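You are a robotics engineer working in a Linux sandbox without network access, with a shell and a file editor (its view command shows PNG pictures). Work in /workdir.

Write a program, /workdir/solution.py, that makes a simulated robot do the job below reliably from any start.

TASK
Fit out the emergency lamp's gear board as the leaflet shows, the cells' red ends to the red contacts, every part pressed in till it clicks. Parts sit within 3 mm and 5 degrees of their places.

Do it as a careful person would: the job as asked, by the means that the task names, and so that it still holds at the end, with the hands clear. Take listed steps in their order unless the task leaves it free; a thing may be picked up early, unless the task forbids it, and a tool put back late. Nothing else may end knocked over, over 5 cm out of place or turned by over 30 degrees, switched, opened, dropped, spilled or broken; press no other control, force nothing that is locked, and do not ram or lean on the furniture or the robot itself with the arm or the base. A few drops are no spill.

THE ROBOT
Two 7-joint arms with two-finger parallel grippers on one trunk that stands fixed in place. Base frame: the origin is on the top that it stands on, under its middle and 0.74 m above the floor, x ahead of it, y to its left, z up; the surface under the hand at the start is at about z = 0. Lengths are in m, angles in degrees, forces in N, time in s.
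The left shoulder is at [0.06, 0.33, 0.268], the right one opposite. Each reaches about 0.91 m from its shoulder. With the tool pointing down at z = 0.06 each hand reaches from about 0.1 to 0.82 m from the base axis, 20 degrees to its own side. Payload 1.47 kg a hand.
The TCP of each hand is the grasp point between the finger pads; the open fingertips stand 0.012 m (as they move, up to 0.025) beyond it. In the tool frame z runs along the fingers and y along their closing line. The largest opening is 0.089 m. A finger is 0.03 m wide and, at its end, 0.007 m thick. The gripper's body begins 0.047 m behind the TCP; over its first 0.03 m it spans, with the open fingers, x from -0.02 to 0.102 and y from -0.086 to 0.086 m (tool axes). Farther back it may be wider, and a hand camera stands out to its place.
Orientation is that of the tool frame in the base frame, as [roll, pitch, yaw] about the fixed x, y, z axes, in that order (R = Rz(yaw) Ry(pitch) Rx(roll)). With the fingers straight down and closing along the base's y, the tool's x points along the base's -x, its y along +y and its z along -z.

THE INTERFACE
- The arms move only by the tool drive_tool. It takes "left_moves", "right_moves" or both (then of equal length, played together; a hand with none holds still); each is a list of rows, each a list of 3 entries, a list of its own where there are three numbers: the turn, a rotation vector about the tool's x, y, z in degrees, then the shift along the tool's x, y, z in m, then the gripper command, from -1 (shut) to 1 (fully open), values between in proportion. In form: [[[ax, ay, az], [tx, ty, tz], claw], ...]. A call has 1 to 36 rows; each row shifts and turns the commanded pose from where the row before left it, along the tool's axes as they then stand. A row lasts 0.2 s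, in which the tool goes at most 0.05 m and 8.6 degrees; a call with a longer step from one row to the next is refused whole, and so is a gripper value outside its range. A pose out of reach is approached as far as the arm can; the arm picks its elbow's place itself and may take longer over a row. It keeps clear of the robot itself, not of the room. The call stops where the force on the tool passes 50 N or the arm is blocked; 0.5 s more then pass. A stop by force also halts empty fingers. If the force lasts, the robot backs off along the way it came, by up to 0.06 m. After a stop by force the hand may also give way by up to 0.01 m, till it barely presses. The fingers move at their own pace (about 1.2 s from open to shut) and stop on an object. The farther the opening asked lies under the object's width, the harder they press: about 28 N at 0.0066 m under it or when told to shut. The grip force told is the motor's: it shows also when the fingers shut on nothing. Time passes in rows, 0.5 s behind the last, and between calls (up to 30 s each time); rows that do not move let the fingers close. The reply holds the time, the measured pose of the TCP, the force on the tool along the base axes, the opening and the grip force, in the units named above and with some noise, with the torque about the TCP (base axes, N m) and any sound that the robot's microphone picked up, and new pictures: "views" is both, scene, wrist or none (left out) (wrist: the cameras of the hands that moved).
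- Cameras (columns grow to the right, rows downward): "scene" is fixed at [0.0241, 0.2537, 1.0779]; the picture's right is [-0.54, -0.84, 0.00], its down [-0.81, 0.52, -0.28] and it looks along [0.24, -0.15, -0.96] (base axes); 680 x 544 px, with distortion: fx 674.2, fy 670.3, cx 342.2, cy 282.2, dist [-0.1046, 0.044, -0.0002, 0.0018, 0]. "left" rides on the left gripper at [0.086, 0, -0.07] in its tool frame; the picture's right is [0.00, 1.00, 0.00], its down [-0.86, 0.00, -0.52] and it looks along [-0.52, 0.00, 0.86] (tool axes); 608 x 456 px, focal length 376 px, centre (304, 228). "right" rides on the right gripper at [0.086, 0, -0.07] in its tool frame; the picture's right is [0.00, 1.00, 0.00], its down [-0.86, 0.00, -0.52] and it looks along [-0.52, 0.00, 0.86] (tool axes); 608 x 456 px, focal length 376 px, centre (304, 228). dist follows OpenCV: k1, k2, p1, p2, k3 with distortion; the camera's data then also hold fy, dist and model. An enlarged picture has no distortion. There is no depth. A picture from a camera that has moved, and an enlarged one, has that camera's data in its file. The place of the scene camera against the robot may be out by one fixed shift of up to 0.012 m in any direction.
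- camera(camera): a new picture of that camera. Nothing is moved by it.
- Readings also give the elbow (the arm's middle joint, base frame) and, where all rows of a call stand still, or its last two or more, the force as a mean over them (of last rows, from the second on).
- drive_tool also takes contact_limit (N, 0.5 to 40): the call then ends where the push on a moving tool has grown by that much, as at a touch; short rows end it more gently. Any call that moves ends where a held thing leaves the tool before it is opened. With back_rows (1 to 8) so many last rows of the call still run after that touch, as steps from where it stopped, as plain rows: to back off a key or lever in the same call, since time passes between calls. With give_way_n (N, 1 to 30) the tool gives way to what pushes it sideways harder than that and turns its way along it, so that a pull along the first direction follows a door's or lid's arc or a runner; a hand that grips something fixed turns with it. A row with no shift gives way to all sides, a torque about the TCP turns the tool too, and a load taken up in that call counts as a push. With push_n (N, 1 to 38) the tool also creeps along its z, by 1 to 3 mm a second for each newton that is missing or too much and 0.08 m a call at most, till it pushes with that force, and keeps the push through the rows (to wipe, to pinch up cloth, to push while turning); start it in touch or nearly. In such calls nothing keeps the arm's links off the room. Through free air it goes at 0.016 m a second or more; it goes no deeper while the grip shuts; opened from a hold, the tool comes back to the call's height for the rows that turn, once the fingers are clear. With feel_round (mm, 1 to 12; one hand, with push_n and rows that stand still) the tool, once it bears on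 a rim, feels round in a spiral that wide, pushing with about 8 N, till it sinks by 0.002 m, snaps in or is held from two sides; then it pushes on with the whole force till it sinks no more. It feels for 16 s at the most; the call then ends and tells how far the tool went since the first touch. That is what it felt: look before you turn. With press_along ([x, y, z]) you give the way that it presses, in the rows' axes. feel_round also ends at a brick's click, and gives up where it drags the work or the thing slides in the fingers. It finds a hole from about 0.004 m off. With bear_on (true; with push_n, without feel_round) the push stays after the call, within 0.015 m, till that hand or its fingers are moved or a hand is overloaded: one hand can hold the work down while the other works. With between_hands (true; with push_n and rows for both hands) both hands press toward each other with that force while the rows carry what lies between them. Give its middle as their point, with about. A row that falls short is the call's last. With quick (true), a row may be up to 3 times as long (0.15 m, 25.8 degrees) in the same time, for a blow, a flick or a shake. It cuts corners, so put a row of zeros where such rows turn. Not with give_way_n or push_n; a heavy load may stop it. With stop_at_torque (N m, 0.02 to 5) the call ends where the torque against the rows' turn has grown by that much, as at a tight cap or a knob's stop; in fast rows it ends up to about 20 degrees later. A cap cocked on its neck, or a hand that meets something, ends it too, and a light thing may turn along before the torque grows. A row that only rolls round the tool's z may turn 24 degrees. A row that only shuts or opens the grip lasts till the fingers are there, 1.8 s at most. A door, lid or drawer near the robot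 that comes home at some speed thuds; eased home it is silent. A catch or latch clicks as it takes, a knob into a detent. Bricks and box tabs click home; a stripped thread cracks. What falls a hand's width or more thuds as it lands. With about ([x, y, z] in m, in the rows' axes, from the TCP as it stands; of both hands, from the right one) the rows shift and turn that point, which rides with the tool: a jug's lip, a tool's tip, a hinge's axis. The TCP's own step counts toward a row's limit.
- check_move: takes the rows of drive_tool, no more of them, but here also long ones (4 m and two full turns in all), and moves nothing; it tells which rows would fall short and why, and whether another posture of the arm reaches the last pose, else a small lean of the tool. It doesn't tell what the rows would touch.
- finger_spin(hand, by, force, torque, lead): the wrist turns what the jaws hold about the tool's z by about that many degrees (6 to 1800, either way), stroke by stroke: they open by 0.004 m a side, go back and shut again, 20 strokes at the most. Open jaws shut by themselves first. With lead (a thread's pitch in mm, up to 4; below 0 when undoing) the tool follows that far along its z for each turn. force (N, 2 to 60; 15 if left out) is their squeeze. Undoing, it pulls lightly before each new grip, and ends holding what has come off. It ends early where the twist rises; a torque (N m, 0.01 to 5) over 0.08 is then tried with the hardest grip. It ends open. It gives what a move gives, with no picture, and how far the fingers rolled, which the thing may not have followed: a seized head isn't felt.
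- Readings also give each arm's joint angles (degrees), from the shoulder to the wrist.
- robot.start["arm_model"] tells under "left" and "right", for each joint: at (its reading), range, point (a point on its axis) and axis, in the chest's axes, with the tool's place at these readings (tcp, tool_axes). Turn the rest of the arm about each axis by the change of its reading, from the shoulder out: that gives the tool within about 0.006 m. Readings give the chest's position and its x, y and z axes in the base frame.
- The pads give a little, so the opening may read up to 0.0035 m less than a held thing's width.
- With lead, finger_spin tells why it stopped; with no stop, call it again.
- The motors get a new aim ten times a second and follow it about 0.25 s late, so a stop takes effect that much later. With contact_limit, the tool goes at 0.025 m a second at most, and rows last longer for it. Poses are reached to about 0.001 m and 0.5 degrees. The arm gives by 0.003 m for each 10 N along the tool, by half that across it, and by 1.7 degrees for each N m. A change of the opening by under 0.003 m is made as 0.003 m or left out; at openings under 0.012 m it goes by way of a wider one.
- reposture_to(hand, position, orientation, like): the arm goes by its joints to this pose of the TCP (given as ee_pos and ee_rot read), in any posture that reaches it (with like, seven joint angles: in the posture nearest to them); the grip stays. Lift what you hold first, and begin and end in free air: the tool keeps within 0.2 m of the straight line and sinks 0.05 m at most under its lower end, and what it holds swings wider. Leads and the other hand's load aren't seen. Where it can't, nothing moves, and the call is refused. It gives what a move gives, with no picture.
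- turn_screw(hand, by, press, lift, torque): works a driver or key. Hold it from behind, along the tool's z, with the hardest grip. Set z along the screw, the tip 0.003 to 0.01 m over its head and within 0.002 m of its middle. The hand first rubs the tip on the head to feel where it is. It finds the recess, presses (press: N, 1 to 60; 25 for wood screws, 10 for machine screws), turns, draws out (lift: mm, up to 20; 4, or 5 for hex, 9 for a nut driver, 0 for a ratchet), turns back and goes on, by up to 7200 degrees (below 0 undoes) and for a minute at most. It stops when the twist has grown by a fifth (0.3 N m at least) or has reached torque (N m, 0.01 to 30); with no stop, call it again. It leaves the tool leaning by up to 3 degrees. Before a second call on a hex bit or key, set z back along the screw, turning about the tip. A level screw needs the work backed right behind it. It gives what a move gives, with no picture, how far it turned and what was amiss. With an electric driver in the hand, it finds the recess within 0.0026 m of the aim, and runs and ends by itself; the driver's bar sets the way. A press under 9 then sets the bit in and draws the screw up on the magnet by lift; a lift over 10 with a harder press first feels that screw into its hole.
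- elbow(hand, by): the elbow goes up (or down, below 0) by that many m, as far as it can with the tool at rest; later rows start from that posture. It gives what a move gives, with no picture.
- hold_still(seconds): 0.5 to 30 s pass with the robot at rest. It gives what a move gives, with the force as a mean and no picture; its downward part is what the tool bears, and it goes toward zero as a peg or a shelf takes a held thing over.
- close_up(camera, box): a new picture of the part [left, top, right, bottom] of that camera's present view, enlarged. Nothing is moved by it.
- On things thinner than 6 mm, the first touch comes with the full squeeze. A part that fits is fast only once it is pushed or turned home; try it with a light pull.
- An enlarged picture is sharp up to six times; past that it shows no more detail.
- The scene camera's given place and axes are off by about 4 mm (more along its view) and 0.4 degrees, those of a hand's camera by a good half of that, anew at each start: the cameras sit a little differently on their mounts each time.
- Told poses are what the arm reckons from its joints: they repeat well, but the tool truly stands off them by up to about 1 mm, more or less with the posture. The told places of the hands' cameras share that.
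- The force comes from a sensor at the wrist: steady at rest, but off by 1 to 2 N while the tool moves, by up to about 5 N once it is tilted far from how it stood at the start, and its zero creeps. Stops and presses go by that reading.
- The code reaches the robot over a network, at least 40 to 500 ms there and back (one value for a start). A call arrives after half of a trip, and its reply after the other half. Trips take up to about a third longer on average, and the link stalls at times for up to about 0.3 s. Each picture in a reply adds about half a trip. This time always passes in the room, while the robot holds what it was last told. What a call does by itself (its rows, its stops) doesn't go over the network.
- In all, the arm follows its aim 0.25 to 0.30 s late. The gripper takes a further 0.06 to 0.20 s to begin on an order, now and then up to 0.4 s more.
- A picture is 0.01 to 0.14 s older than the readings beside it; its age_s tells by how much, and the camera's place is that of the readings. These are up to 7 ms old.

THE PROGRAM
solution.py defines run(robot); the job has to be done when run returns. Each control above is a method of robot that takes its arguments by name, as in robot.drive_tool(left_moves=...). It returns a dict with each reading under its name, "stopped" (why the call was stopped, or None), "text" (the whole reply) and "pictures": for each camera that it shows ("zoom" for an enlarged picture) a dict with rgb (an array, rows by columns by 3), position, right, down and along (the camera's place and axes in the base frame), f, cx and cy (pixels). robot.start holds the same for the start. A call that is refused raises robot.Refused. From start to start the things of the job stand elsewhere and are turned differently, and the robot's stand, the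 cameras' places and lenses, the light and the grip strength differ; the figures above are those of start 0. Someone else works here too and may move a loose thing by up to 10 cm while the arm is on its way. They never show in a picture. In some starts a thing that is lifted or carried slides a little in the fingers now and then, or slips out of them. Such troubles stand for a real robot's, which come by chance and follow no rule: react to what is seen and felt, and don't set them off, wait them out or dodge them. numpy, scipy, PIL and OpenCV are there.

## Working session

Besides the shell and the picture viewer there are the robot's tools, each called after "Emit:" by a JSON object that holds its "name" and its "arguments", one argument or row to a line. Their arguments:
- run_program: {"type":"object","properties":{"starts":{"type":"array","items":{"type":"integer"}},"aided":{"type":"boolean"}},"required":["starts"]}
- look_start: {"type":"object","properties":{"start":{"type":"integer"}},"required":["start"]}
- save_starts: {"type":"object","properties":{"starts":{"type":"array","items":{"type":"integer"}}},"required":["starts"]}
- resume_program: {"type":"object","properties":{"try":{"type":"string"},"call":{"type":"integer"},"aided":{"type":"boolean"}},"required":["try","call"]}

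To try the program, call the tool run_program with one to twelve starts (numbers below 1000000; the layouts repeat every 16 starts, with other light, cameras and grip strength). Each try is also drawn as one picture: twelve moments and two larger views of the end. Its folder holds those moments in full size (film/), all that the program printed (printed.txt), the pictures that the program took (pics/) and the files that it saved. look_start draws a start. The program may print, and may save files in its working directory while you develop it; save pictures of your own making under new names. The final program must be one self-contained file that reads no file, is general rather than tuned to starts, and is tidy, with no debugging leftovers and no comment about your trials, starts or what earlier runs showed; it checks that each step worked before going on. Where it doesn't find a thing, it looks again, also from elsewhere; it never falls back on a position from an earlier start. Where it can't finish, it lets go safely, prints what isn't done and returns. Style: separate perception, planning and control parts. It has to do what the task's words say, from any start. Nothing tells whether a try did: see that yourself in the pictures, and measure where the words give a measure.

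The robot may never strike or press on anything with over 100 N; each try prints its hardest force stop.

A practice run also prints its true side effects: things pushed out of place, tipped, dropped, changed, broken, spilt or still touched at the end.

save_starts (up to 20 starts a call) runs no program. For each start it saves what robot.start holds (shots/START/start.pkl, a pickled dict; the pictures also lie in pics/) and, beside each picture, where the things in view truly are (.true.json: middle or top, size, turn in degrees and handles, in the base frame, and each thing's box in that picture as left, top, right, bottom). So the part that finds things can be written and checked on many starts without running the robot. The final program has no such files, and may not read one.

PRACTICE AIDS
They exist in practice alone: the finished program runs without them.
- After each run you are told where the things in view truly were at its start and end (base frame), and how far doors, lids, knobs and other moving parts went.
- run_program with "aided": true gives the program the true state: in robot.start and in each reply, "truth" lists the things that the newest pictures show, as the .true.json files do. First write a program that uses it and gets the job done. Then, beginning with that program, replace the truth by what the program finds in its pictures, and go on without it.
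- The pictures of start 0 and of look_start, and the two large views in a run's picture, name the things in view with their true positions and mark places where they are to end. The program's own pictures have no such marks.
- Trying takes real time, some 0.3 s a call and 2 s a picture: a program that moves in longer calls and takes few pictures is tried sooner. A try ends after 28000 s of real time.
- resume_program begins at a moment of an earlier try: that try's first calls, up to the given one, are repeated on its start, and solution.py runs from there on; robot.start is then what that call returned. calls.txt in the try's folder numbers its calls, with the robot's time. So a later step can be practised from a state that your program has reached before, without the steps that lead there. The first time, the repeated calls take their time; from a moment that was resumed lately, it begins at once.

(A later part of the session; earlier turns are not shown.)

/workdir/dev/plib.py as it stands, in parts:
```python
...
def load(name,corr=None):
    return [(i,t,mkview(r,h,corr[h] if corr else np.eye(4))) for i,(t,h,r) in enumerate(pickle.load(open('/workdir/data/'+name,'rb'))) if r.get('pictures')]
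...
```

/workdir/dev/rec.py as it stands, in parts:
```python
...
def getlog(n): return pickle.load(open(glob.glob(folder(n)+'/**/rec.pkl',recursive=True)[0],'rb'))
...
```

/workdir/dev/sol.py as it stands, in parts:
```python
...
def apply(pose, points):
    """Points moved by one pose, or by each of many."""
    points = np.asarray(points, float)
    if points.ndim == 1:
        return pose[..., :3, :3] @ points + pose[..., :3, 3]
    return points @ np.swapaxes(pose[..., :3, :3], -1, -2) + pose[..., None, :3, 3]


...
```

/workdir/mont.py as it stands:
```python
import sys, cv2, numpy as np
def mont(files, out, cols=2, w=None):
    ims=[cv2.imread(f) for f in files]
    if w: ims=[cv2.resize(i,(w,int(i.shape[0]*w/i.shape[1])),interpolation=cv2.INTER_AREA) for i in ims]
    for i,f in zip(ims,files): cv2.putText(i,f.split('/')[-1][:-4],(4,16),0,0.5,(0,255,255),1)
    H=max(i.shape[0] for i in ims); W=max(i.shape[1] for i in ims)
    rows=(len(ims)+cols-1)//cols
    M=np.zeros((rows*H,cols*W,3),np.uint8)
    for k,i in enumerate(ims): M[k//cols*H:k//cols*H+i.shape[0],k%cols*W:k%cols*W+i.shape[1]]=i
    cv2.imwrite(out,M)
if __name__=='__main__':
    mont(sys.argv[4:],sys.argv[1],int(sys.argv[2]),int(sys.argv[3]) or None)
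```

```bash
cd /workdir && cat src/45_planner*
```

```text
FULL_OPENING, SHUT = 0.0888, 0.0
RELEASE_GAP = 5 * MM
CARRY_HEIGHT = 0.068   # of the lowest point of the hand and its load
TRANSIT_FLOOR = 0.050  # nothing on the bench is higher
LEANS = np.arange(-30, 61, 15) * DEG


class Setback(Exception):
    """A step went wrong in a way that another try may put right."""


@dataclass(eq=False)
class Grasp:
    thing: Thing
    hold: np.ndarray  # the tool's pose in the part's frame
    width: float
    lean: float
    cost: float

    def __post_init__(self):
        self.pose = self.thing.pose @ self.hold


@dataclass(eq=False)
class Transfer:
    """How an arm takes a part to a goal, with the postures from which it goes down at either end."""
    arm: "Arm"
    grasp: Grasp
    opening: float
    goal: np.ndarray
    over_part: np.ndarray
    over_goal: np.ndarray
    cost: float
    to_seat: bool = False


@lru_cache(maxsize=64)
def finger_points(opening):
    solids = finger_solids(opening)
    return np.vstack([np.r_[solid.corners, solid.edges(4 * MM)[:, 0], solid.spots(6 * MM)[:, 0]] for solid in solids[:3] + solids[4:7]])


@lru_cache(maxsize=None)
def bearing_points(kind, axis):
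    """The points of a part on which pads that close along this axis can bear."""
    body = kind.shape.solids[0].corners
    on_line = kind.round_about not in (None, axis)
    return np.array(list(itertools.product(*(
        [0.0] if k == axis or on_line and k != kind.round_about
        else np.arange(body[:, k].min() + 1 * MM, body[:, k].max(), (1 if on_line else 2) * MM) for k in range(3)))))


def levelled(thing):
    """A round part that lies on its side, rolled so that one of its axes is level."""
    axis = thing.kind.round_about
    if axis is None or abs(thing.pose[2, axis]) > 0.7:
        return thing.pose
    return thing.pose @ turn("xyz"[axis], np.arctan2(-thing.pose[2, (axis + 1) % 3], thing.pose[2, (axis + 2) % 3]))


def grasps_of(thing, leans=LEANS, offsets=np.linspace(-1, 1, 9)):
    """The ways to pinch a part from above, with the fingertips clear of what it stands on."""
    kind, size = thing.kind, thing.kind.shape.size
    roll = inverse(thing.pose) @ levelled(thing)
    upward = (thing.pose @ roll)[2, :3]
    top = np.abs(upward).argmax()
    up = np.eye(3)[top] * np.sign(upward[top])
    depth = size[top] / 2 - (kind.grip_height if up[2] > 0 else 2.5 * MM)
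    spins = turn("z", np.array([0, 30, 60]) * DEG) if kind.round_about == top else [roll]
    for axis in (k for k in range(3) if k != top and size[k] < 0.07):
        points, tip = bearing_points(kind, axis), tip_reach(size[axis])
        farthest = max(0.35 * size[3 - top - axis], 13 * MM)
        for closing, lean, offset in itertools.product(np.outer((1, -1), np.eye(3)[axis]), leans, offsets):
            ahead, low_corner = np.cross(up, closing), max(FINGER_WIDTH / 2 * abs(np.sin(lean)) - kind.let_go_at / 2, 0)
            hold = make_pose(Rotation.from_matrix(np.transpose([ahead, closing, -up])), ahead * offset * farthest + up * (low_corner - depth))
            hold = hold @ turn("y", lean) @ shift(z=-tip)
            x, _, z = apply(inverse(hold), points).T
            borne = ((np.abs(x) < FINGER_WIDTH / 2) & (z < tip - 1.5 * MM)).sum()
            if borne >= 8:
                awkward = axis != 1 and kind.round_about != top
                cost = abs(lean) / (15 * DEG) + 1.2 * abs(offset) + 12 / min(borne, 24) + 2 * awkward
                yield from (Grasp(thing, spin @ hold, size[axis], lean, cost) for spin in spins)


def load_balls(load):
    """Balls round a part that is given in the tool frame."""
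    size = load.kind.shape.size
    radius = norm(np.sort(size)[:2]) / 2
    end = np.eye(3)[size.argmax()] * max(size.max() / 2 - 0.6 * radius, 0)
    return capsule_balls(apply(load.pose, end), apply(load.pose, -end), radius)


def hand_balls(opening, load=None):
    return np.vstack([finger_balls(opening), load_balls(load)]) if load else finger_balls(opening)


def at_carry_height(tool, opening, load=None):
    points = np.vstack([finger_points(opening)] + ([apply(load.pose, load.kind.shape.corners)] if load else []))
    return raised(tool, CARRY_HEIGHT - apply(tool, points)[:, 2].min())


def looking_at(target, distance, heading, lean):
    """The tool pose from which the camera has the target a little above the middle of its picture."""
    tool = hand_pose((0, 0, 0), heading, lean)
    return shift(*(target - apply(tool @ CAMERA_MOUNT, unit([0, -0.1, 1]) * distance))) @ tool


def discomfort(joints):
    """How far postures are from those that the arm keeps to by itself."""
    bent = np.abs(joints) / DEG
    return bent[:, 2] / 200 + bent[:, 4] / 60 + np.maximum(bent[:, 6] - 135, 0) / 30


def joint_travel(first, second):
    return norm((first - second) * [1, 1, 0.7, 1, 0.5, 0.5, 0.3])


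class Planner:
    """Chooses grasps, postures, viewpoints and routes that keep clear of the room and of the robot."""

    def __init__(self, bench, arms, scene_camera):
        self.bench, self.arms = bench, arms
        self.fixed_balls = np.vstack([TRUNK_BALLS, np.r_[scene_camera, 0.09]])
        self.random = np.random.default_rng(0)
        self.failed_grasps = []
        self.parked = {}
        for arm in arms:
            outward = np.sign(arm.chain.shoulder[1])
            joints = arm.chain.postures(hand_pose(arm.chain.shoulder + [0.22, 0.04 * outward, 0.26], 0.0))
            self.parked[arm] = joints[discomfort(joints).argmin()]

    def other(self, arm):
        return self.arms[1 - self.arms.index(arm)]

    def robot_balls(self, looking):
        """All of the robot that can get in the way of this arm's camera."""
        rows = [TRUNK_BALLS]
        for arm in self.arms:
            centres, radii, links = arm.chain.balls(arm.joints, finger_balls(arm.width))
            rows.append(np.c_[centres, radii][(links < 6) | (arm is not looking)])
        return np.vstack(rows)

    def room(self, arm, joints, extra, hand_floor=TRANSIT_FLOOR, other_joints=None):
        """For each posture, the room to spare at the walls, the bench, the leaflet, the rest, and the arm itself."""
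        centres, radii, links = arm.chain.balls(joints, extra)
        other = self.other(arm)
        other_balls = other.chain.balls(self.parked[other] if other_joints is None else other_joints,
                                        finger_balls(FULL_OPENING))
        obstacles = np.vstack([self.fixed_balls, np.c_[other_balls[0], other_balls[1] + 0.02]])
        moving = centres[:, links > 1]
        apart = cdist(moving.reshape(-1, 3), obstacles[:, :3]) - obstacles[:, 3]
        gaps = np.array([(self.bench.walls - moving[..., :2]).min(-1) - 0.03,
                         moving[..., 2] - np.where(links[links > 1] < 7, TRANSIT_FLOOR, hand_floor),
                         self.bench.leaflet.distance(moving) - 0.012,
                         apart.min(1).reshape(moving.shape[:2]) - 0.005]) - radii[links > 1]
        first, second = np.nonzero(links[:, None] - links > np.where(links[:, None] == 7, 1, 2))
        itself = norm(centres[:, first] - centres[:, second]) - radii[first] - radii[second] - 0.005
        return np.c_[gaps.min(-1).T, itself.min(-1)]

    def posture(self, arm, tool, extra, down_to=None):
        """The best posture for a pose and its cost, or None; the arm must be free to go straight down to another."""
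        lowest, floor = (tool, TRANSIT_FLOOR) if down_to is None else (down_to, -1.0)
        found = arm.chain.postures(lowest)
        found = found[discomfort(found).argsort()[:48:2]]
        rounds = [(found[:1], 0), (found[1:], 0)]
        if arm.is_near(tool):
            present, reached = arm.chain.followed(arm.joints[None], lowest)
            rounds.insert(0, (present[reached], -1.5))
        best = None, np.inf
        for lower, bonus in rounds:
            if len(lower) and discomfort(lower).min() + bonus < best[1] - 0.05:
                upper, reached = arm.chain.followed(lower, tool)
                high, low = self.room(arm, upper, extra), self.room(arm, lower, extra, hand_floor=floor)
                room = np.delete(np.minimum(high, low), 1, axis=1).min(1)
                cost = discomfort(lower) + bonus + np.maximum(0.025 - room, 0) * 60
                cost[~reached | (room < 0) | (low[:, 1] < 0)] = np.inf
                best = min(best, (upper[cost.argmin()], cost.min()), key=lambda choice: choice[1])
        return best if np.isfinite(best[1]) else None

    def hand_fits(self, tool, opening, ignored=()):
        """Whether the hand at this pose keeps off the table and the things on it."""
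        tips, body = apply(tool, finger_points(opening)), apply(tool, HAND_BALLS[:, :3])
        if tips[:, 2].min() < 1 * MM or (body[:, 2] - HAND_BALLS[:, 3]).min() < 14 * MM:
            return False
        low = body[:, 2] - HAND_BALLS[:, 3] < TRANSIT_FLOOR
        return self.bench.is_clear(tips, 1.2 * MM, ignored) and all(
            self.bench.is_clear(centre[None], radius, ignored) for centre, radius in zip(body[low], HAND_BALLS[low, 3]))

    def work_posture(self, arm, tool, opening, load=None):
        """The posture at carry height from which the arm goes down to this pose, and its cost, or None."""
        return self.posture(arm, at_carry_height(tool, opening, load), hand_balls(opening, load), down_to=tool)

    def posture_over(self, arm, tool):
        """The posture from which the arm can lower its load to this pose and let go of it there."""
        posture = self.work_posture(arm, tool, arm.width + RELEASE_GAP, arm.load)
        if not posture:
            raise Setback("it can't be brought there as it is held")
        return posture[0]

    def resting_place(self, arm):
        """A pose on bare table for the part that the arm holds, and the posture over it."""
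        held, options = arm.held, []
        upward = levelled(held)[2, :3]
        level, _ = Rotation.align_vectors([0, 0, 1], levelled(held)[:3, np.abs(upward).argmax()] * np.sign(upward[np.abs(upward).argmax()]))
        pose = make_pose(level * Rotation.from_matrix(held.pose[:3, :3]), (0, 0, 0))
        pose = raised(pose, -apply(pose, held.kind.shape.corners)[:, 2].min())
        for spot, heading in itertools.product(self.bench.free_spots(held.kind.shape.radius + 25 * MM), circle(8)):
            goal = shift(*spot) @ turn("z", heading) @ pose
            posture = self.work_posture(arm, goal @ inverse(arm.load.pose), arm.width, arm.load)
            if posture:
                options.append((posture[1] + joint_travel(arm.joints, posture[0]), goal, posture[0]))
        if not options:
            raise Setback("there is no room to set it down")
        return min(options, key=lambda option: option[0])[1:]

    def press_posture(self, arm, top):
        """An arm, a pose that has its shut fingertips on this point, and the posture over it; the nearest first."""
        options = [(2 * (presser is not arm) + abs(lean) / 8 + abs(spin) / 90, presser, lean * DEG, spin * DEG)
                   for presser in self.arms for lean in (0, 15, -15, 30) for spin in range(-150, 181, 30)]
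        best, choice = np.inf, None
        for cost, presser, lean, spin in sorted(options, key=lambda option: option[0]):
            tool = hand_pose(top, heading_of(arm.aim) + spin, lean) @ shift(np.sign(lean) * FINGER_WIDTH / 2, 0, -tip_reach(SHUT))
            posture = cost + 1 < best and self.hand_fits(raised(tool, 1 * MM), SHUT) and self.work_posture(presser, tool, SHUT)
            if posture and cost + posture[1] < best:
                best, choice = cost + posture[1], (presser, tool, posture[0])
        if choice is None:
            raise Setback("no hand gets at its top")
        return choice

    def views_round(self, arm, target, distance):
        """Postures that look at a target from three sides, in the order in which the wrist passes them."""
        found = [self.posture(arm, looking_at(target, distance, heading, 10 * DEG), finger_balls(FULL_OPENING))
                 for heading in circle(18)]
        postures = sorted((posture[0] for posture in found if posture), key=lambda joints: joints[6] * -np.sign(arm.joints[6] or 1))
        return [postures[k * len(postures) // 6] for k in (1, 3, 5)] if len(postures) >= 3 else postures

    def search_view(self, interest):
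        """The arm and the posture from which a camera sees most of what is of interest, or None."""
        targets = [np.array([x, y, 0]) for x in np.arange(0.1, 0.55, 0.1) for y in np.arange(-0.5, 0.65, 0.1)]
        tools = np.array([looking_at(target, 0.33, heading, 20 * DEG) for target in targets for heading in circle(8)])
        x, y, depth = np.moveaxis(apply(inverse(tools @ CAMERA_MOUNT), SEARCH_GRID), -1, 0)
        seen = (depth < SHARP_RANGE) & (np.abs(x) < 0.75 * depth) & (y > -0.55 * depth) & (y < 0.12 * depth)
        gains = seen @ interest * self.random.uniform(0.85, 1, len(tools))
        choices = []
        for index in np.argsort(-gains):
            for arm in self.arms:
                posture = self.posture(arm, tools[index], finger_balls(FULL_OPENING))
                if posture:
                    effort = posture[1] + joint_travel(arm.joints, posture[0]) + 2 * self.other(arm).at_work
                    choices.append((gains[index] / (8 + effort), arm, posture[0]))
            if len(choices) >= 10:
                break
        return max(choices, key=lambda choice: choice[0])[1:] if choices else None

    def route(self, arm, goal):
        """Postures that lead the arm to the goal, nowhere with less room than at either end or than is ample."""
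        start, extra = arm.joints, hand_balls(arm.width, arm.load)

        def room(joints):
            return self.room(arm, joints, extra, other_joints=self.other(arm).joints)

        def free(first, second):
            count = 2 + int(joint_travel(first, second) / (2 * DEG))
            return (room(np.linspace(first, second, count)) > least).all()

        least = np.minimum(room(np.array([start, goal])).min(0) - 3 * MM, [0.01, 0.0, 0.02, 0.02, 0.01])
        if free(start, goal):
            return [goal]
        count = 300
        shares = self.random.uniform(-0.3, 1.3, (count, 2)).clip(0, 1)[:, [0, 0, 0, 0, 0, 0, 1]]
        detours = self.random.normal(size=(count, 7)) * self.random.uniform(3, 35, (count, 1)) * DEG
        detours[:, 5] = detours[:, 5] / 3 - detours[:, 1] - detours[:, 3]
        nodes = (start + shares * (goal - start) + detours).clip(*(arm.chain.limits + [8 * DEG, -8 * DEG]).T)
        nodes = np.vstack([start, goal, nodes[(room(nodes) > least + 5 * MM).all(1)][:90]])
        lengths, checked = joint_travel(nodes[:, None], nodes) + 0.15, set()
        while True:
            before = dijkstra(lengths, indices=1, return_predecessors=True)[1]
            if before[0] < 0:
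                raise Setback(f"no free way for the {arm.side} arm")
            path = [0]
            while path[-1] != 1:
                path.append(before[path[-1]])
            for first, second in zip(path, path[1:]):
                if (first, second) not in checked and not free(nodes[first], nodes[second]):
                    lengths[first, second] = lengths[second, first] = 0
                    break
                checked.add((first, second))
            else:
                return list(nodes[path[1:]])


class TransferSearch:
    """Looks for the best way to bring a part to its seat, straight or by way of a new grasp."""

    def __init__(self, planner, seat):
        self.planner, self.bench, self.kind = planner, planner.bench, seat.kind
        self.seat_poses = raised(self.bench.board.pose @ seat.pose, seat.kind.let_go_at) @ seat.kind.alike
        self.known = {}

    def best(self, may_detour):
        """The best transfer of any of the loose parts that fit the seat."""
        things, arms = self.bench.parts(self.kind), self.planner.arms
        grasps = [grasp for thing in things for grasp in grasps_of(thing)]
        for grasp in grasps:
            failures = sum(np.all(np.less(gap_between(grasp.pose, pose), (5 * MM, 10 * DEG)))
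                           for pose in self.planner.failed_grasps)
            grasp.cost += 2 * (1 - grasp.thing.trust) + 3 * failures
        for jostling in (False, True):
            direct = self._cheapest(self._to_seat(grasps), arms, jostling)
            if direct and (direct.cost < 6 or not may_detour):
                return replace(direct, to_seat=True)
            detour = self._cheapest(self._to_table(grasps), arms, jostling)
            if direct or detour:
                return detour if not direct or detour and detour.cost < direct.cost else replace(direct, to_seat=True)
        raise Setback("no grasp reaches it")

    def _to_seat(self, grasps):
        return [(grasp.cost, grasp, self.seat_poses) for grasp in grasps if tilt_of(levelled(grasp.thing)) < 35 * DEG]

    def _onward_cost(self, pose):
        """What it would cost to bring the part to its seat from this pose on the table."""
        grasps = [grasp for grasp in grasps_of(Thing(self.kind, pose), [0.0], [0, 1]) if grasp.cost < 2]
        onward = self._cheapest(self._to_seat(grasps), self.planner.arms, jostling=True)
        return min(onward.cost, 5) if onward else 5

    def _to_table(self, grasps):
        """Ways to set a part down on bare table, turned toward upright; it may topple the last few degrees."""
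        kind, options = self.kind, []
        spots = self.bench.free_spots(kind.shape.radius + 25 * MM)
        places = [shift(*spot) @ turn("z", heading) for spot in spots for heading in circle(12)]
        onward = [0 if kind.round_about == 2 else self._onward_cost(raised(place, kind.shape.size[2] / 2)) for place in places]
        topple = (30 if kind.round_about == 2 else 12) * DEG
        for grasp, swing in itertools.product(grasps, (0, np.pi / 2, -np.pi / 2, np.pi / 2 - topple, topple - np.pi / 2)):
            if not LEANS[0] - 4 * DEG < grasp.lean + swing < LEANS[-1] + 4 * DEG:
                continue
            resting = hand_pose((0, 0, 0), 0.0, grasp.lean + np.sign(swing) * np.pi / 2) @ inverse(grasp.hold)
            tool = hand_pose((0, 0, 0), 0.0, grasp.lean + swing)
            part, quarters_left = tool @ inverse(grasp.hold), round(tilt_of(resting) / (np.pi / 2))
            bottom = apply(part, kind.shape.corners)[:, 2].min()
            lowest = min(bottom, apply(tool, finger_points(grasp.width))[:, 2].min() - 2 * MM)
            cost = grasp.cost + (bottom - lowest) / (2 * MM) + (0 < abs(swing) < np.pi / 2) + 12 * quarters_left
            part = turn("z", 0 if quarters_left else -heading_of(resting)) @ shift(-part[0, 3], -part[1, 3], -lowest) @ part
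            options += [(cost + later, grasp, [place @ part]) for place, later in zip(places, onward)]
        return options

    def _once(self, function, tool, *arguments):
        key = (function, tool.round(4).tobytes(), *arguments)
            self.known[key] = function(tool, *arguments)

    def _opening(self, tool, grasp, jostling):
        ignored = self.bench.loose if jostling else [grasp.thing]
        return next((grasp.width + gap for gap in (14 * MM, 8 * MM)
                     if self.planner.hand_fits(tool, grasp.width + gap, ignored)), None)

    def _posture(self, tool, arm, opening):
        return self.planner.work_posture(arm, tool, opening)

    def _cheapest(self, options, arms, jostling):
        """Among the cheapest workable options of (cost, grasp, goals), the one that suits an arm best."""
        best, limit = None, np.inf
        for cost, grasp, goals in sorted(options, key=lambda option: option[0]):
            if cost > limit:
                break
            opening = self._once(self._opening, grasp.pose, grasp, jostling)
            for arm in arms if opening else ():
                over_part = self._once(self._posture, grasp.pose, arm, opening)
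                for goal in goals if over_part else ():
                    tool, release = goal @ grasp.hold, grasp.width + RELEASE_GAP
                    over_goal = self._once(self._posture, tool, arm, release)
                    if over_goal and self._once(self.planner.hand_fits, tool, release, (grasp.thing,)):
                        way = joint_travel(arm.joints, over_part[0]) + joint_travel(over_part[0], over_goal[0])
                        total = cost + over_part[1] + over_goal[1] + 0.3 * way + (opening < grasp.width + 10 * MM)
                        limit = min(limit, max(cost + 0.2, total - 2))
                        if best is None or total < best.cost:
                            best = Transfer(arm, grasp, opening, goal, over_part[0], over_goal[0], total)
        return best
```

```bash
cd /workdir && cat dev/rec.py dev/rp.py dev/mont.py; ls runs; ls runs/022*; ls dev
```

```text
import pickle,copy,time,glob,cv2,numpy as np
def strip(r):
    r=dict(r); r['pictures']={k:{a:b for a,b in p.items() if a!='rgb'} for k,p in (r.get('pictures') or {}).items()}; return r
class Rec:
    def __init__(s,robot): s.r=robot; s.start=robot.start; s.Refused=robot.Refused; s.log=[('start',{},strip(robot.start))]
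    def __getattr__(s,name):
        f=getattr(s.r,name)
        def call(**k):
            t0=time.time()
            try: r=f(**k)
            except s.Refused as e: s.log.append((name,k,str(e))); raise
            s.log.append((name,k,dict(strip(r),wall=time.time()-t0))); return r
        return call
def run(robot,sol):
    R=Rec(robot); sol.NOTE=R; t0=time.time(); c0=time.process_time()
    try: sol.run(R)
    finally:
        pickle.dump(R.log,open('rec.pkl','wb')); print('real',round(time.time()-t0),'cpu',round(time.process_time()-c0))
def folder(n):
    n=str(n).split('.'); return glob.glob(f'/workdir/runs/{int(n[0]):03d}_start'+(n[1] if len(n)>1 else '*'))[0]
def picfile(n,i,log,k):
    if i==0: return f'{folder(n)}/pics/000_{k}.png'
    files=sorted(glob.glob(folder(n)+'/pics/*.png'),key=lambda f:int(f.split('/')[-1].split('_')[0]))[3:]
    return files[sum(len(e[2]['pictures']) for e in log[1:i] if isinstance(e[2],dict))]
def reply(n,i,log):
    r=copy.deepcopy(log[i][2])
    for k,p in r['pictures'].items(): p['rgb']=cv2.imread(picfile(n,i,log,k))[:,:,::-1].copy()
    return r
def getlog(n): return pickle.load(open(glob.glob(folder(n)+'/**/rec.pkl',recursive=True)[0],'rb'))
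class End(BaseException): pass
class Replay:
    class Refused(Exception): pass
    def __init__(s,n,stop=10**9): s.n=n; s.all=getlog(n); s.log=s.all[:1]; s.start=reply(n,0,s.all); s.stop=stop
    def __getattr__(s,name):
        def call(**k):
            i=len(s.log)
            if i>=min(s.stop,len(s.all)) or s.all[i][0]!=name: raise End((i,name))
            s.log.append(s.all[i])
            if isinstance(s.all[i][2],str): raise s.Refused(s.all[i][2])
            return reply(s.n,i,s.all)
        return call
"""replay helpers: rp.views(run, calls) re-runs the recorded version and keeps each fit's (call, view, before, after, others)"""
import sys,io,importlib,rec,pickle,cv2,numpy as np
sys.path.insert(0,'/workdir/dev')
def replay(n,stop=10**9,hook=None,quiet=True,module=None):
    sol=importlib.import_module(module or open(rec.folder(n)+'/printed.txt').readline().split()[1])
    R=rec.Replay(n,stop); sol.NOTE=R; job=sol.Job(R); fits=[]
    old=sol.fit
    def fit(views,thing,lee,reach,others=(),**k):
        r=old(views,thing,lee,reach,others,**k); fits.append((len(R.log)-1,views[-1],thing,r,list(others))); del fits[:-400]; return r
    sol.fit=fit
    if hook: hook(sol,job,R)
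    if quiet: sys.stdout=io.StringIO()
    try: job.run()
    except rec.End as e: pass
    sys.stdout=sys.__stdout__; sol.fit=old
    return sol,job,fits
def draw(sol,v,things,sc=1.5,others=()):
    im=v.image[:,:,::-1].clip(0,255).astype(np.uint8).copy(); im[~v.free]=im[~v.free]//2+np.uint8([40,0,40])
    im=cv2.resize(im,None,fx=sc,fy=sc,interpolation=cv2.INTER_CUBIC)
    for t in things:
        idx=sol.visible_edges(v,t.kind.shape,t.pose,[o for o in list(others)+list(things) if o is not t])
        if len(idx):
            m,d,_=sol.edge_misfit(v,t.kind.shape,t.pose,idx,0.001)
            for u,ok in zip((v.project(sol.apply(t.pose,t.kind.shape.edges[idx,0]))+0.5)*sc-0.5,abs(m)<3*d):
                cv2.circle(im,(int(u[0]*16),int(u[1]*16)),20,(0,255,255) if ok else (255,0,255),-1,cv2.LINE_AA,4)
        u=v.project(t.place)*sc
        cv2.putText(im,f'{t.kind.name[:8]} {t.trust:.2f}',(int(u[0])+10,int(u[1])-10),0,0.5,(255,255,255),1)
    return im
def sheet(ims,cols,name='a'):
    ims=list(ims)
    while len(ims)%cols: ims.append(ims[0]*0)
    cv2.imwrite(f'/workdir/pics/{name}.png',np.vstack([np.hstack(ims[i:i+cols]) for i in range(0,len(ims),cols)]))
import sys,cv2,numpy as np,rec
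n=sys.argv[1]; log=rec.getlog(n); ims=[]
for i in map(int,sys.argv[2:]):
    while not (isinstance(log[i][2],dict) and log[i][2]['pictures']): i-=1
    im=cv2.resize(cv2.imread(rec.picfile(n,i,log,list(log[i][2]['pictures'])[0])),(608,456),interpolation=cv2.INTER_AREA); cv2.putText(im,str(i),(5,20),0,0.7,(255,255,255),2); ims.append(im)
c=3 if len(ims)>4 else 2 if len(ims)>1 else 1
while len(ims)%c: ims.append(ims[0]*0)
cv2.imwrite('/workdir/pics/a.png',np.vstack([np.hstack(ims[i:i+c]) for i in range(0,len(ims),c)]))
002_start4
003_start4
004_start4
005_start4
006_start4
007_start4
009_start14
010_start14
011_start14
012_start14
013_start14
014_start14
015_start14
016_start6
017_start9
018_start14
019_start14
020_start14
021_start14
022_start1
022_start6
runs/022_start1:
calls.txt
film
film.png
pics
printed.txt
rec.pkl
solution.py

runs/022_start6:
calls.txt
film
film.png
pics
printed.txt
rec.pkl
solution.py
__pycache__
a.py
arm_ov.py
boardfit.py
cal_board.py
cal_parts.py
cal_parts2.py
calib.py
cols.py
fit0.py
he.py
mont.py
ortho.py
plib.py
rec.py
rect.py
rp.py
show.py
sol.py
t1.py
t2.py
t3.py
t4.py
t5.py
t6.py
t7.py
t8.py
truths.py
v010907.py
v013144.py
xlib.py
```

```bash
cd /workdir && tail -75 runs/022_start6/printed.txt | cut -c1-170; echo ======; tail -42 runs/022_start1/printed.txt | cut -c1-170; echo =====; tail -42 runs/021_start14/printed.txt | cut -c1-170
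```

```text
   473 wiggled [ 1.5 -0.5 -4.8 -0.   0.  -0.1] [ 1.   1.2 -0.1]
   475 load 0.75 [-0.1 -0.   0.  -0.1  0.1 -0. ]
   475 slid? 0.75 [-0.1 -0.   0.  -0.1  0.1 -0. ]
   475 board 0.97 [ 0.5  0.1  0.   0.   0.  -0. ] lag [ 0.4  0.3 -0.   0.1  0.1 -0.1]
   476 lag [ 0.2  0.  -0.5  0.   0.1 -0.1]
   477 touch 8.0 [ 0.2 -0.5 -8.   0.   0.1 -0.1] [0.4 0.5 0.3]
   479 load 0.73 [-0.2 -0.   0.  -0.   0.8  0. ]
   479 slid? 0.73 [-0.2 -0.   0.  -0.   0.8  0. ]
   479 board 0.96 [ 0.1 -0.2 -0.   0.   0.  -0. ] lag [-0.  -0.4  0.6  0.   0.1 -0.1]
   480 lag [ 0.2 -0.   0.5 -0.1  0.1 -0.1]
   481 touch 7.2 [ 1.4  0.  -7.2 -0.1  0.1 -0.1] [0.1 1.2 0.3]
   483 wiggled [ 1.4 -0.3 -4.9 -0.1  0.2 -0.1] [ 1.1  1.7 -0.5]
   484 stopped stopped in row 3 (right hand): it sank and bears again, or is held from two sides; the commanded pose is now the measured one 0.016
   484 felt 3.8
   486 load 0.79 [-0.   0.   0.1 -0.  -0.8  0. ]
   486 slid? 0.79 [-0.   0.   0.1 -0.  -0.8  0. ]
   486 board 0.98 [ 2.2  1.  -0.   0.   0.1  0.9] lag [-0.4  0.9  0.3  0.2  0.2 -0.2]
   487 lag [-0.1  0.3  0.5 -0.1 -0.2  0.1]
   488 touch 7.6 [ 0.6  0.4 -7.6 -0.1 -0.2  0.1] [0.1 0.4 0.2]
   489 stopped stopped in row 3 (right hand): it sank and bears again, or is held from two sides; the commanded pose is now the measured one 0.016
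   489 felt 3.8
Setback with the narrow terminal block: it doesn't go into its seat.
   489 at
   499 search right [('narr', 0.8), ('narr', 0.6), ('narr', 0.4)]
   499 plan right [177. 124.  14.] [ 78.  11.  -2. 128.  -0.  40. -50.] 1.3
   502 pick right [174.9 125.1  13.4] 126 1 0.77 lean 0 cost -0.4 True
   505 low look 0.8 [-0.1 -0.2 -0.7  0.5  0.1 -0. ]
   509 load 0.79 [ 0.  -0.2 -0.2 -0.2  0.1  0. ]
   509 slid? 0.79 [ 0.  -0.2 -0.2 -0.2  0.1  0. ]
   512 load 0.6 [ 0.1 -0.1 -0.1 -0.1  0.3  0. ]
   512 slid? 0.6 [ 0.1 -0.1 -0.1 -0.1  0.3  0. ]
   512 board 0.95 [-0.2  0.1 -0.1  0.1  0.1 -0. ] lag [-0.  -0.6  0.4  0.2  0.1 -0.1]
   513 lag [ 0.1 -0.7 -0.4  0.2  0.4 -0.1]
   514 touch 5.8 [ 0.8 -0.4 -5.8  0.2  0.4 -0.1] [ 0.   0.5 -0.2]
   516 wiggled [ 0.9 -0.7 -3.9 -0.  -0.1 -0.1] [ 0.9  1.  -0.4]
   518 load 0.65 [ 0.1 -0.  -0.1 -0.   0.1  0. ]
   518 slid? 0.65 [ 0.1 -0.  -0.1 -0.   0.1  0. ]
   518 board 0.98 [0.5 0.3 0.  0.  0.  0. ] lag [ 0.3  0.7 -1.2 -0.  -0.1 -0.1]
   519 lag [-0.1 -0.7 -0.8  0.1 -0.1 -0.1]
   520 touch 5.5 [ 1.3 -0.3 -5.5  0.1  0.1 -0.1] [-1.3  2.5 -0.6]
   522 wiggled [ 1.1 -0.9 -4.   0.  -0.  -0.1] [ 0.8  1.3 -0.4]
   524 load 0.65 [ 0.   0.  -0.  -0.1  0.   0. ]
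   524 slid? 0.65 [ 0.   0.  -0.  -0.1  0.   0. ]
   524 board 0.97 [ 0.2  0.1 -0.   0.   0.   0.1] lag [-0.   0.3 -0.7  0.  -0.  -0.1]
   525 lag [ 0.4 -0.1 -1.1 -0.  -0.1  0. ]
   526 touch 6.0 [ 1.2  0.  -6.   0.1 -0.   0. ] [-0.5  1.2 -0.9]
   528 wiggled [ 0.9 -0.2 -4.2 -0.  -0.   0. ] [ 1.   1.2 -0.3]
   529 stopped stopped in row 3 (right hand): it sank and bears again, or is held from two sides; the commanded pose is now the measured one 0.016
   529 felt 3.3
   531 load 0.83 [ 0.1  0.  -0.  -0.1 -0.3  0. ]
   531 board 0.09 [-0.5  0.3 -0.   0.   0.  -0. ] lag [ 0.4  0.5 -0.3  0.2 -0.2  0.1]
Setback with the narrow terminal block: the board has moved.
   531 at
Setback with the narrow terminal block: no grasp reaches it.
   537 at
Setback with the narrow terminal block: no grasp reaches it.
   537 at
Setback with the narrow terminal block: no grasp reaches it.
   537 at
Setback with the narrow terminal block: no grasp reaches it.
   537 at
Setback with the narrow terminal block: no grasp reaches it.
   537 at
Setback with the narrow terminal block: no grasp reaches it.
   537 at
Setback with the narrow terminal block: no grasp reaches it.
   537 at
Setback with the narrow terminal block: no grasp reaches it.
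   537 at
Setback with the narrow terminal block: no grasp reaches it.
   537 at
Setback with the narrow terminal block: no grasp reaches it.
   537 at
Not done: narrow terminal block
real 1263 cpu 166
======
   437 board 0.89 [-0.1  0.2 -0.2  0.   0.   0. ] lag [0.2 0.3 0.2 0.1 0.  0. ]
   438 lag [-0.4  0.1  0.4  0.1  0.2  0. ]
   439 touch 3.4 [-0.   0.2 -3.4  0.1  0.2  0. ] [0.7 0.  0.5]
   441 wiggled [-0.1 -0.4 -1.4  0.   0.1  0. ] [ 1.7 -0.5  0.3]
   448 top 1.4
   453 press 1.2 [-1.1 -1.5 17.2] 1
   456 check 0.72 [ 0.1  0.  -0.1 -0.1 -0.3 -0.4] True
12. The wide terminal block is home.
   456 plan left [ 228. -292.   15.] [ 67.  32.   7. 100.   1.  34. -18.] 3.4
   462 pick left [ 228.3 -293.4   16.4] 90 1 0.98 lean 15 cost 0.9 True
   465 low look 0.85 [-0.3 -0.3 -0.1  0.1 -0.3  0.3]
   470 load 0.76 [-0.  -0.1 -0.5 -0.   1.5 -0. ]
   470 slid? 0.76 [-0.  -0.1 -0.5 -0.   1.5 -0. ]
   473 load 0.96 [ 0.5 -0.  -0.2 -0.  -1.5  0. ]
   473 board 0.83 [-0.1 -0.1 -0.2  0.   0.  -0.1] lag [-0.5  0.3 -0.2 -0.1  0.1 -0. ]
   474 lag [-0.4  0.1 -0.3 -0.  -0.3 -0.1]
   475 touch 7.2 [ 1.9 -0.1 -6.9  0.1  0.1  0. ] [ 0.5  0.1 -0.4]
   477 wiggled [ 1.9 -0.5 -2.8  0.1  0.2  0. ] [ 1.3  0.8 -0.5]
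   479 load 0.98 [ 0.2 -0.  -0.   0.  -0.4  0. ]
   479 board 0.84 [-0.1  0.4 -0.  -0.  -0.  -0. ] lag [-0.6  0.4 -0.4  0.2  0.1 -0.1]
   480 lag [-0.1 -0.3  0.3  0.2 -0.3  0. ]
   481 touch 7.2 [ 2.  -0.2 -7.   0.3 -0.3  0. ] [ 0.3  0.  -0.8]
   483 wiggled [ 2.4  0.6 -5.9 -0.1  0.1 -0.1] [ 0.8  0.6 -0.5]
   485 load 0.94 [-0.   0.  -0.  -0.   0.1  0. ]
   485 board 0.83 [ 0.2  0.1 -0.  -0.   0.  -0.1] lag [-0.1  0.4 -0.2 -0.1  0.1 -0.1]
   486 lag [ 0.4  0.4  0.3 -0.1  0.2 -0.1]
   487 touch 7.1 [ 1.5  0.8 -7.  -0.1  0.2 -0.1] [ 0.  -0.3 -0.8]
   489 wiggled [ 2.   1.1 -6.4  0.1 -0.  -0.1] [ 0.6  0.1 -0.5]
   490 stopped stopped in row 3 (left hand): it sank and bears again, or is held from two sides; the commanded pose is now the measured one 0.016
   490 felt 3.1
   492 load 0.98 [ 0.  0. -0. -0.  0.  0.]
   492 board 0.83 [ 0.1  0.  -0.   0.   0.   0. ] lag [-0.3  0.1  0.3  0.1 -0.   0.2]
   493 lag [-0.5  0.2 -0.2  0.1  0.   0.2]
   494 touch 7.4 [ 1.6  0.3 -7.2  0.1  0.1  0.2] [ 0.3 -0.3 -1. ]
   496 wiggled [ 2.3  0.6 -6.  -0.  -0.1  0.1] [ 0.6  0.  -0.4]
   497 stopped stopped in row 3 (left hand): it sank and bears again, or is held from two sides; the commanded pose is now the measured one 0.016
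   497 felt 2.1
   504 top -0.2
   507 press 0.4 [ 0.1  4.9 16.8] 0
   510 check 0.7 [-0.5 -0.  -0.  -0.  -0.   0. ] True
13. The narrow terminal block is home.
real 1290 cpu 57
=====
   409 lag [-0.2 -0.5 -0.4  0.1 -0.1 -0.1]
   410 touch 1.2 [ 0.1  0.4 -1.2  0.1 -0.1 -0.1] [-0.2 -0.2  0.9]
   416 top 1.1
   421 press 1.3 [-2.  -1.9 19.2] 1
   424 check 0.76 [ 0.1 -0.  -0.1 -0.2  0.2 -0.5] True
11. The medium terminal block is home.
   427 pick right [ 260.3 -198.1   14. ] -88 0 0.99 lean 0 cost 0.9 True
   430 low look 0.92 [-0.3  0.   0.3  0.  -0.   0.6]
   434 load 0.91 [ 0.  -0.  -0.2 -0.  -0.4  0. ]
   437 load 0.78 [ 0.1 -0.  -0.1  0.   0.1 -0. ]
   437 slid? 0.78 [-4.2  0.   4.6 -0.  -1.6  0. ]
   439 load 0.79 [ 0.   0.  -0.  -0.   0.1  0. ]
   439 slid? 0.79 [ 0.   0.  -0.  -0.   0.1  0. ]
   442 load 0.99 [ 0.  -0.  -0.  -0.1  0.2  0.1]
   442 board 0.96 [-0.1  0.1 -0.   0.   0.1 -0. ] lag [ 0.3 -0.2  0.3 -0.   0.   0. ]
   443 lag [ 0.4 -0.3  0.  -0.   0.1  0.1]
   444 touch 3.9 [ 0.3 -0.4 -3.9 -0.   0.   0.1] [-0.3 -0.3  0. ]
   446 press 2.6 [0.1 0.1 0.3] 0
   453 top 1.2
   457 press 1.3 [-2.4 -2.  15. ] 1
   460 check 0.72 [ 0.2 -0.1 -0.1 -0.2  0.  -0.8] True
12. The wide terminal block is home.
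   465 pick left [ 254.8 -334.1   16.1] 92 0 0.97 lean 0 cost 1.0 True
   468 low look 1.0 [-0.3 -0.  -0.4  0.1  0.5 -0.2]
   473 load 0.85 [ 0.1 -0.  -0.2  0.1  0.1 -0. ]
   476 load 0.88 [ 0.1  0.  -0.1 -0.  -0.2 -0. ]
   476 board 0.91 [ 0.4 -0.2 -0.   0.   0.  -0. ] lag [ 0.3  0.   0.3  0.   0.  -0.1]
   477 lag [-0.1 -0.5  0.5  0.1 -0.1 -0.1]
   478 touch 5.4 [ 0.3 -0.8 -5.4  0.  -0.1 -0.1] [-0.5  0.4  0.6]
   480 load 0.9 [ 0.1 -0.  -0.1 -0.  -0.1  0. ]
   480 board 0.89 [-0.3  0.1 -0.1  0.   0.  -0. ] lag [ 0.4  0.4  0.2  0.  -0.1 -0.1]
   481 lag [ 0.3 -0.6  0.  -0.  -0.1 -0.1]
   482 touch 5.5 [ 0.8 -0.3 -5.5 -0.  -0.1 -0.1] [-0.3 -0.2  0.4]
   483 stopped stopped in row 3 (left hand): it sank and bears again, or is held from two sides; the commanded pose is now the measured one 0.016
   483 felt 2.8
Setback with the narrow terminal block: the board has moved.
   488 at
   491 top 1.1
   496 press 1.4 [-1.4  1.2 17.6] 1
   499 check 0.72 [-0.2 -0.1  0.   0.2  0.1  1.1] True
13. The narrow terminal block is home.
real 1041 cpu 49
```

```bash
cd /workdir && ls shots | head -40; ls shots/6 shots/6/pics 2>/dev/null; python - <<'E'
import json,glob
f=glob.glob('/workdir/shots/6/**/*scene*.true.json',recursive=True)[0]
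for t in json.load(open(f)): print(t)
E
```

```text
0
1
10
11
12
13
14
15
16
17
18
19
2
20
21
22
23
24
25
26
27
28
29
3
30
31
32
33
34
35
4
5
6
7
8
9
shots/6:
pics
start.pkl

shots/6/pics:
000_left.json
000_left.png
000_left.true.json
000_right.json
000_right.png
000_right.true.json
000_scene.json
000_scene.png
000_scene.true.json
time_s
things
```

```bash
cd /workdir/dev && cat > t9.py <<'E'
import rec,sys,numpy as np
for n in sys.argv[1:]:
    log=rec.getlog(n)
    last=[i for i,e in enumerate(log) if isinstance(e[2],dict) and e[2].get('truth')]
    print(n,len(log),last[-5:])
    t=log[last[-1]][2]['truth']
    print(type(t)); 
    for x in (t if isinstance(t,list) else t.values()): print(x)
E
python t9.py 22.1 | cut -c1-260
```

```text
22.1 513 [508, 509, 510, 511, 512]
<class 'list'>
{'name': 'gear board', 'centre': [0.16, 0.107, 0.022], 'size': [0.244, 0.136, 0.043], 'yaw': 86.0, 'tilt': 0, 'foot_top_z': [0.0, 0.043]}
{'name': 'charger module', 'centre': [0.118, 0.122, 0.026], 'size': [0.052, 0.024, 0.03], 'yaw': 86.0, 'tilt': 0, 'foot_top_z': [0.011, 0.041]}
{'name': 'plug-in relay', 'centre': [0.122, 0.176, 0.026], 'size': [0.02, 0.017, 0.03], 'yaw': 86.0, 'tilt': 0, 'foot_top_z': [0.011, 0.041]}
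{'name': 'plug-in relay', 'centre': [0.124, 0.212, 0.026], 'size': [0.02, 0.017, 0.03], 'yaw': 86.0, 'tilt': 0, 'foot_top_z': [0.011, 0.041]}
{'name': 'mains fuse', 'centre': [0.16, 0.107, 0.023], 'size': [0.032, 0.014, 0.023], 'yaw': -94.0, 'tilt': 0, 'foot_top_z': [0.011, 0.034]}
{'name': 'battery fuse', 'centre': [0.163, 0.157, 0.023], 'size': [0.022, 0.014, 0.023], 'yaw': -94.0, 'tilt': 0, 'foot_top_z': [0.011, 0.034]}
{'name': 'narrow terminal block', 'centre': [0.209, 0.201, 0.022], 'size': [0.016, 0.016, 0.022], 'yaw': 86.0, 'tilt': 0, 'foot_top_z': [0.011, 0.033]}
{'name': 'medium terminal block', 'centre': [0.203, 0.106, 0.022], 'size': [0.024, 0.016, 0.022], 'yaw': -94.0, 'tilt': 0, 'foot_top_z': [0.011, 0.033]}
{'name': 'wide terminal block', 'centre': [0.206, 0.155, 0.022], 'size': [0.032, 0.016, 0.022], 'yaw': -94.0, 'tilt': 0, 'foot_top_z': [0.011, 0.033]}
{'name': 'battery cell', 'centre': [0.186, 0.03, 0.024], 'size': [0.065, 0.018, 0.018], 'yaw': 85.0, 'tilt': 0, 'foot_top_z': [0.015, 0.033]}
{'name': 'battery cell', 'centre': [0.155, 0.032, 0.025], 'size': [0.065, 0.018, 0.018], 'yaw': 86.0, 'tilt': 0, 'foot_top_z': [0.016, 0.034]}
{'name': 'battery cell', 'centre': [0.124, 0.034, 0.024], 'size': [0.065, 0.018, 0.018], 'yaw': 86.0, 'tilt': 0, 'foot_top_z': [0.015, 0.033]}
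{'name': 'cell clamp bar', 'centre': [0.155, 0.032, 0.038], 'size': [0.016, 0.128, 0.009], 'yaw': 86.0, 'tilt': 0, 'foot_top_z': [0.034, 0.043]}
{'name': 'test button cap', 'centre': [0.166, 0.204, 0.025], 'size': [0.016, 0.016, 0.014], 'yaw': -125.0, 'tilt': 0, 'foot_top_z': [0.019, 0.032]}
```

```bash
cd /workdir/dev && cat > t9.py <<'E'
import rec,sys,numpy as np
from scipy.spatial.transform import Rotation as Ro
n=sys.argv[1]; name=sys.argv[2]; a,b=int(sys.argv[3]),int(sys.argv[4])
log=rec.getlog(n)
for i in range(a,b):
    e=log[i]
    if not isinstance(e[2],dict): continue
    tr=e[2].get('truth') or []
    B=[t for t in tr if t['name']=='gear board']; P=[t for t in tr if name in t['name']]
    side='left' if 'left_moves' in e[1] or e[1].get('camera')=='left' or e[1].get('hand')=='left' else 'right'
    if not B or not P: print(i,e[0]); continue
    B=B[0];P=P[0]; R=Ro.from_euler('z',B['yaw'],degrees=True)
    d=R.inv().apply(np.subtract(P['centre'],B['centre']))*1000
    tcp=R.inv().apply(np.subtract(e[2][side+'_ee_pos'],B['centre']))*1000
    tx=R.inv().apply(Ro.from_euler('xyz',e[2][side+'_ee_rot'],degrees=True).apply([1,0,0]))
    print(i,e[0][:6],'pic' if e[2]['pictures'] else '   ',side,'part',d[:2].round(1),P['centre'][2],P['yaw']-B['yaw'],P['tilt'],'tcp',tcp[:2].round(1),e[2][side+'_ee_pos'][2],'toolx',tx.round(2),'w',e[2][side+'_gripper_width'],B['centre'][:2])
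E
python t9.py 22.1 narrow 470 500; python t9.py 22.6 narrow 466 490; python t9.py 21 narrow 473 486
```

```text
470 drive_ pic left part [ 97.3 -43.3] 0.068 0.0 1 tcp [ 90.8 -42.9] 0.0964 toolx [0.97 0.   0.26] w 0.016 [0.16, 0.107]
471 drive_     left part [ 95.3 -43.5] 0.077 0.0 2 tcp [ 90.4 -43.3] 0.106 toolx [0.97 0.   0.24] w 0.016 [0.16, 0.107]
472 drive_     left part [ 95.3 -43.5] 0.033 0.0 2 tcp [ 89.9 -43.2] 0.0615 toolx [0.97 0.   0.24] w 0.016 [0.16, 0.107]
466 drive_ pic right part [ 97.9 -42.6] 0.066 180.0 1 tcp [ 96.7 -42.8] 0.0929 toolx [-1.  0. -0.] w 0.016 [0.327, 0.124]
467 drive_     right part [ 98.1 -43.6] 0.077 180.0 1 tcp [ 98.5 -44.3] 0.1042 toolx [-1.    0.    0.02] w 0.016 [0.327, 0.124]
468 drive_     right part [ 98.1 -43.6] 0.031 180.0 1 tcp [ 98.1 -43.9] 0.0586 toolx [-1.    0.    0.02] w 0.016 [0.327, 0.124]
473 drive_ pic left part [ 96.9 -42.1] 0.067 0.0 0 tcp [ 97.4 -42.4] 0.093 toolx [1.   0.01 0.  ] w 0.016 [0.38, 0.031]
474 drive_     left part [ 95.9 -42.2] 0.077 0.0 1 tcp [ 97. -43.] 0.1027 toolx [ 1.    0.01 -0.01] w 0.016 [0.38, 0.031]
475 drive_     left part [ 96.9 -42.1] 0.033 0.0 1 tcp [ 97.3 -42.8] 0.0582 toolx [ 1.    0.01 -0.01] w 0.016 [0.38, 0.031]Traceback (most recent call last):
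  File "/workdir/dev/t9.py", line 14, in <module>
    tcp=R.inv().apply(np.subtract(e[2][side+'_ee_pos'],B['centre']))*1000
                                  ~~~~^^^^^^^^^^^^^^^^
KeyError: 'left_ee_pos'
Traceback (most recent call last):
  File "/workdir/dev/t9.py", line 14, in <module>
    tcp=R.inv().apply(np.subtract(e[2][side+'_ee_pos'],B['centre']))*1000
                                  ~~~~^^^^^^^^^^^^^^^^
KeyError: 'right_ee_pos'
Traceback (most recent call last):
  File "/workdir/dev/t9.py", line 14, in <module>
    tcp=R.inv().apply(np.subtract(e[2][side+'_ee_pos'],B['centre']))*1000
                                  ~~~~^^^^^^^^^^^^^^^^
KeyError: 'left_ee_pos'
```

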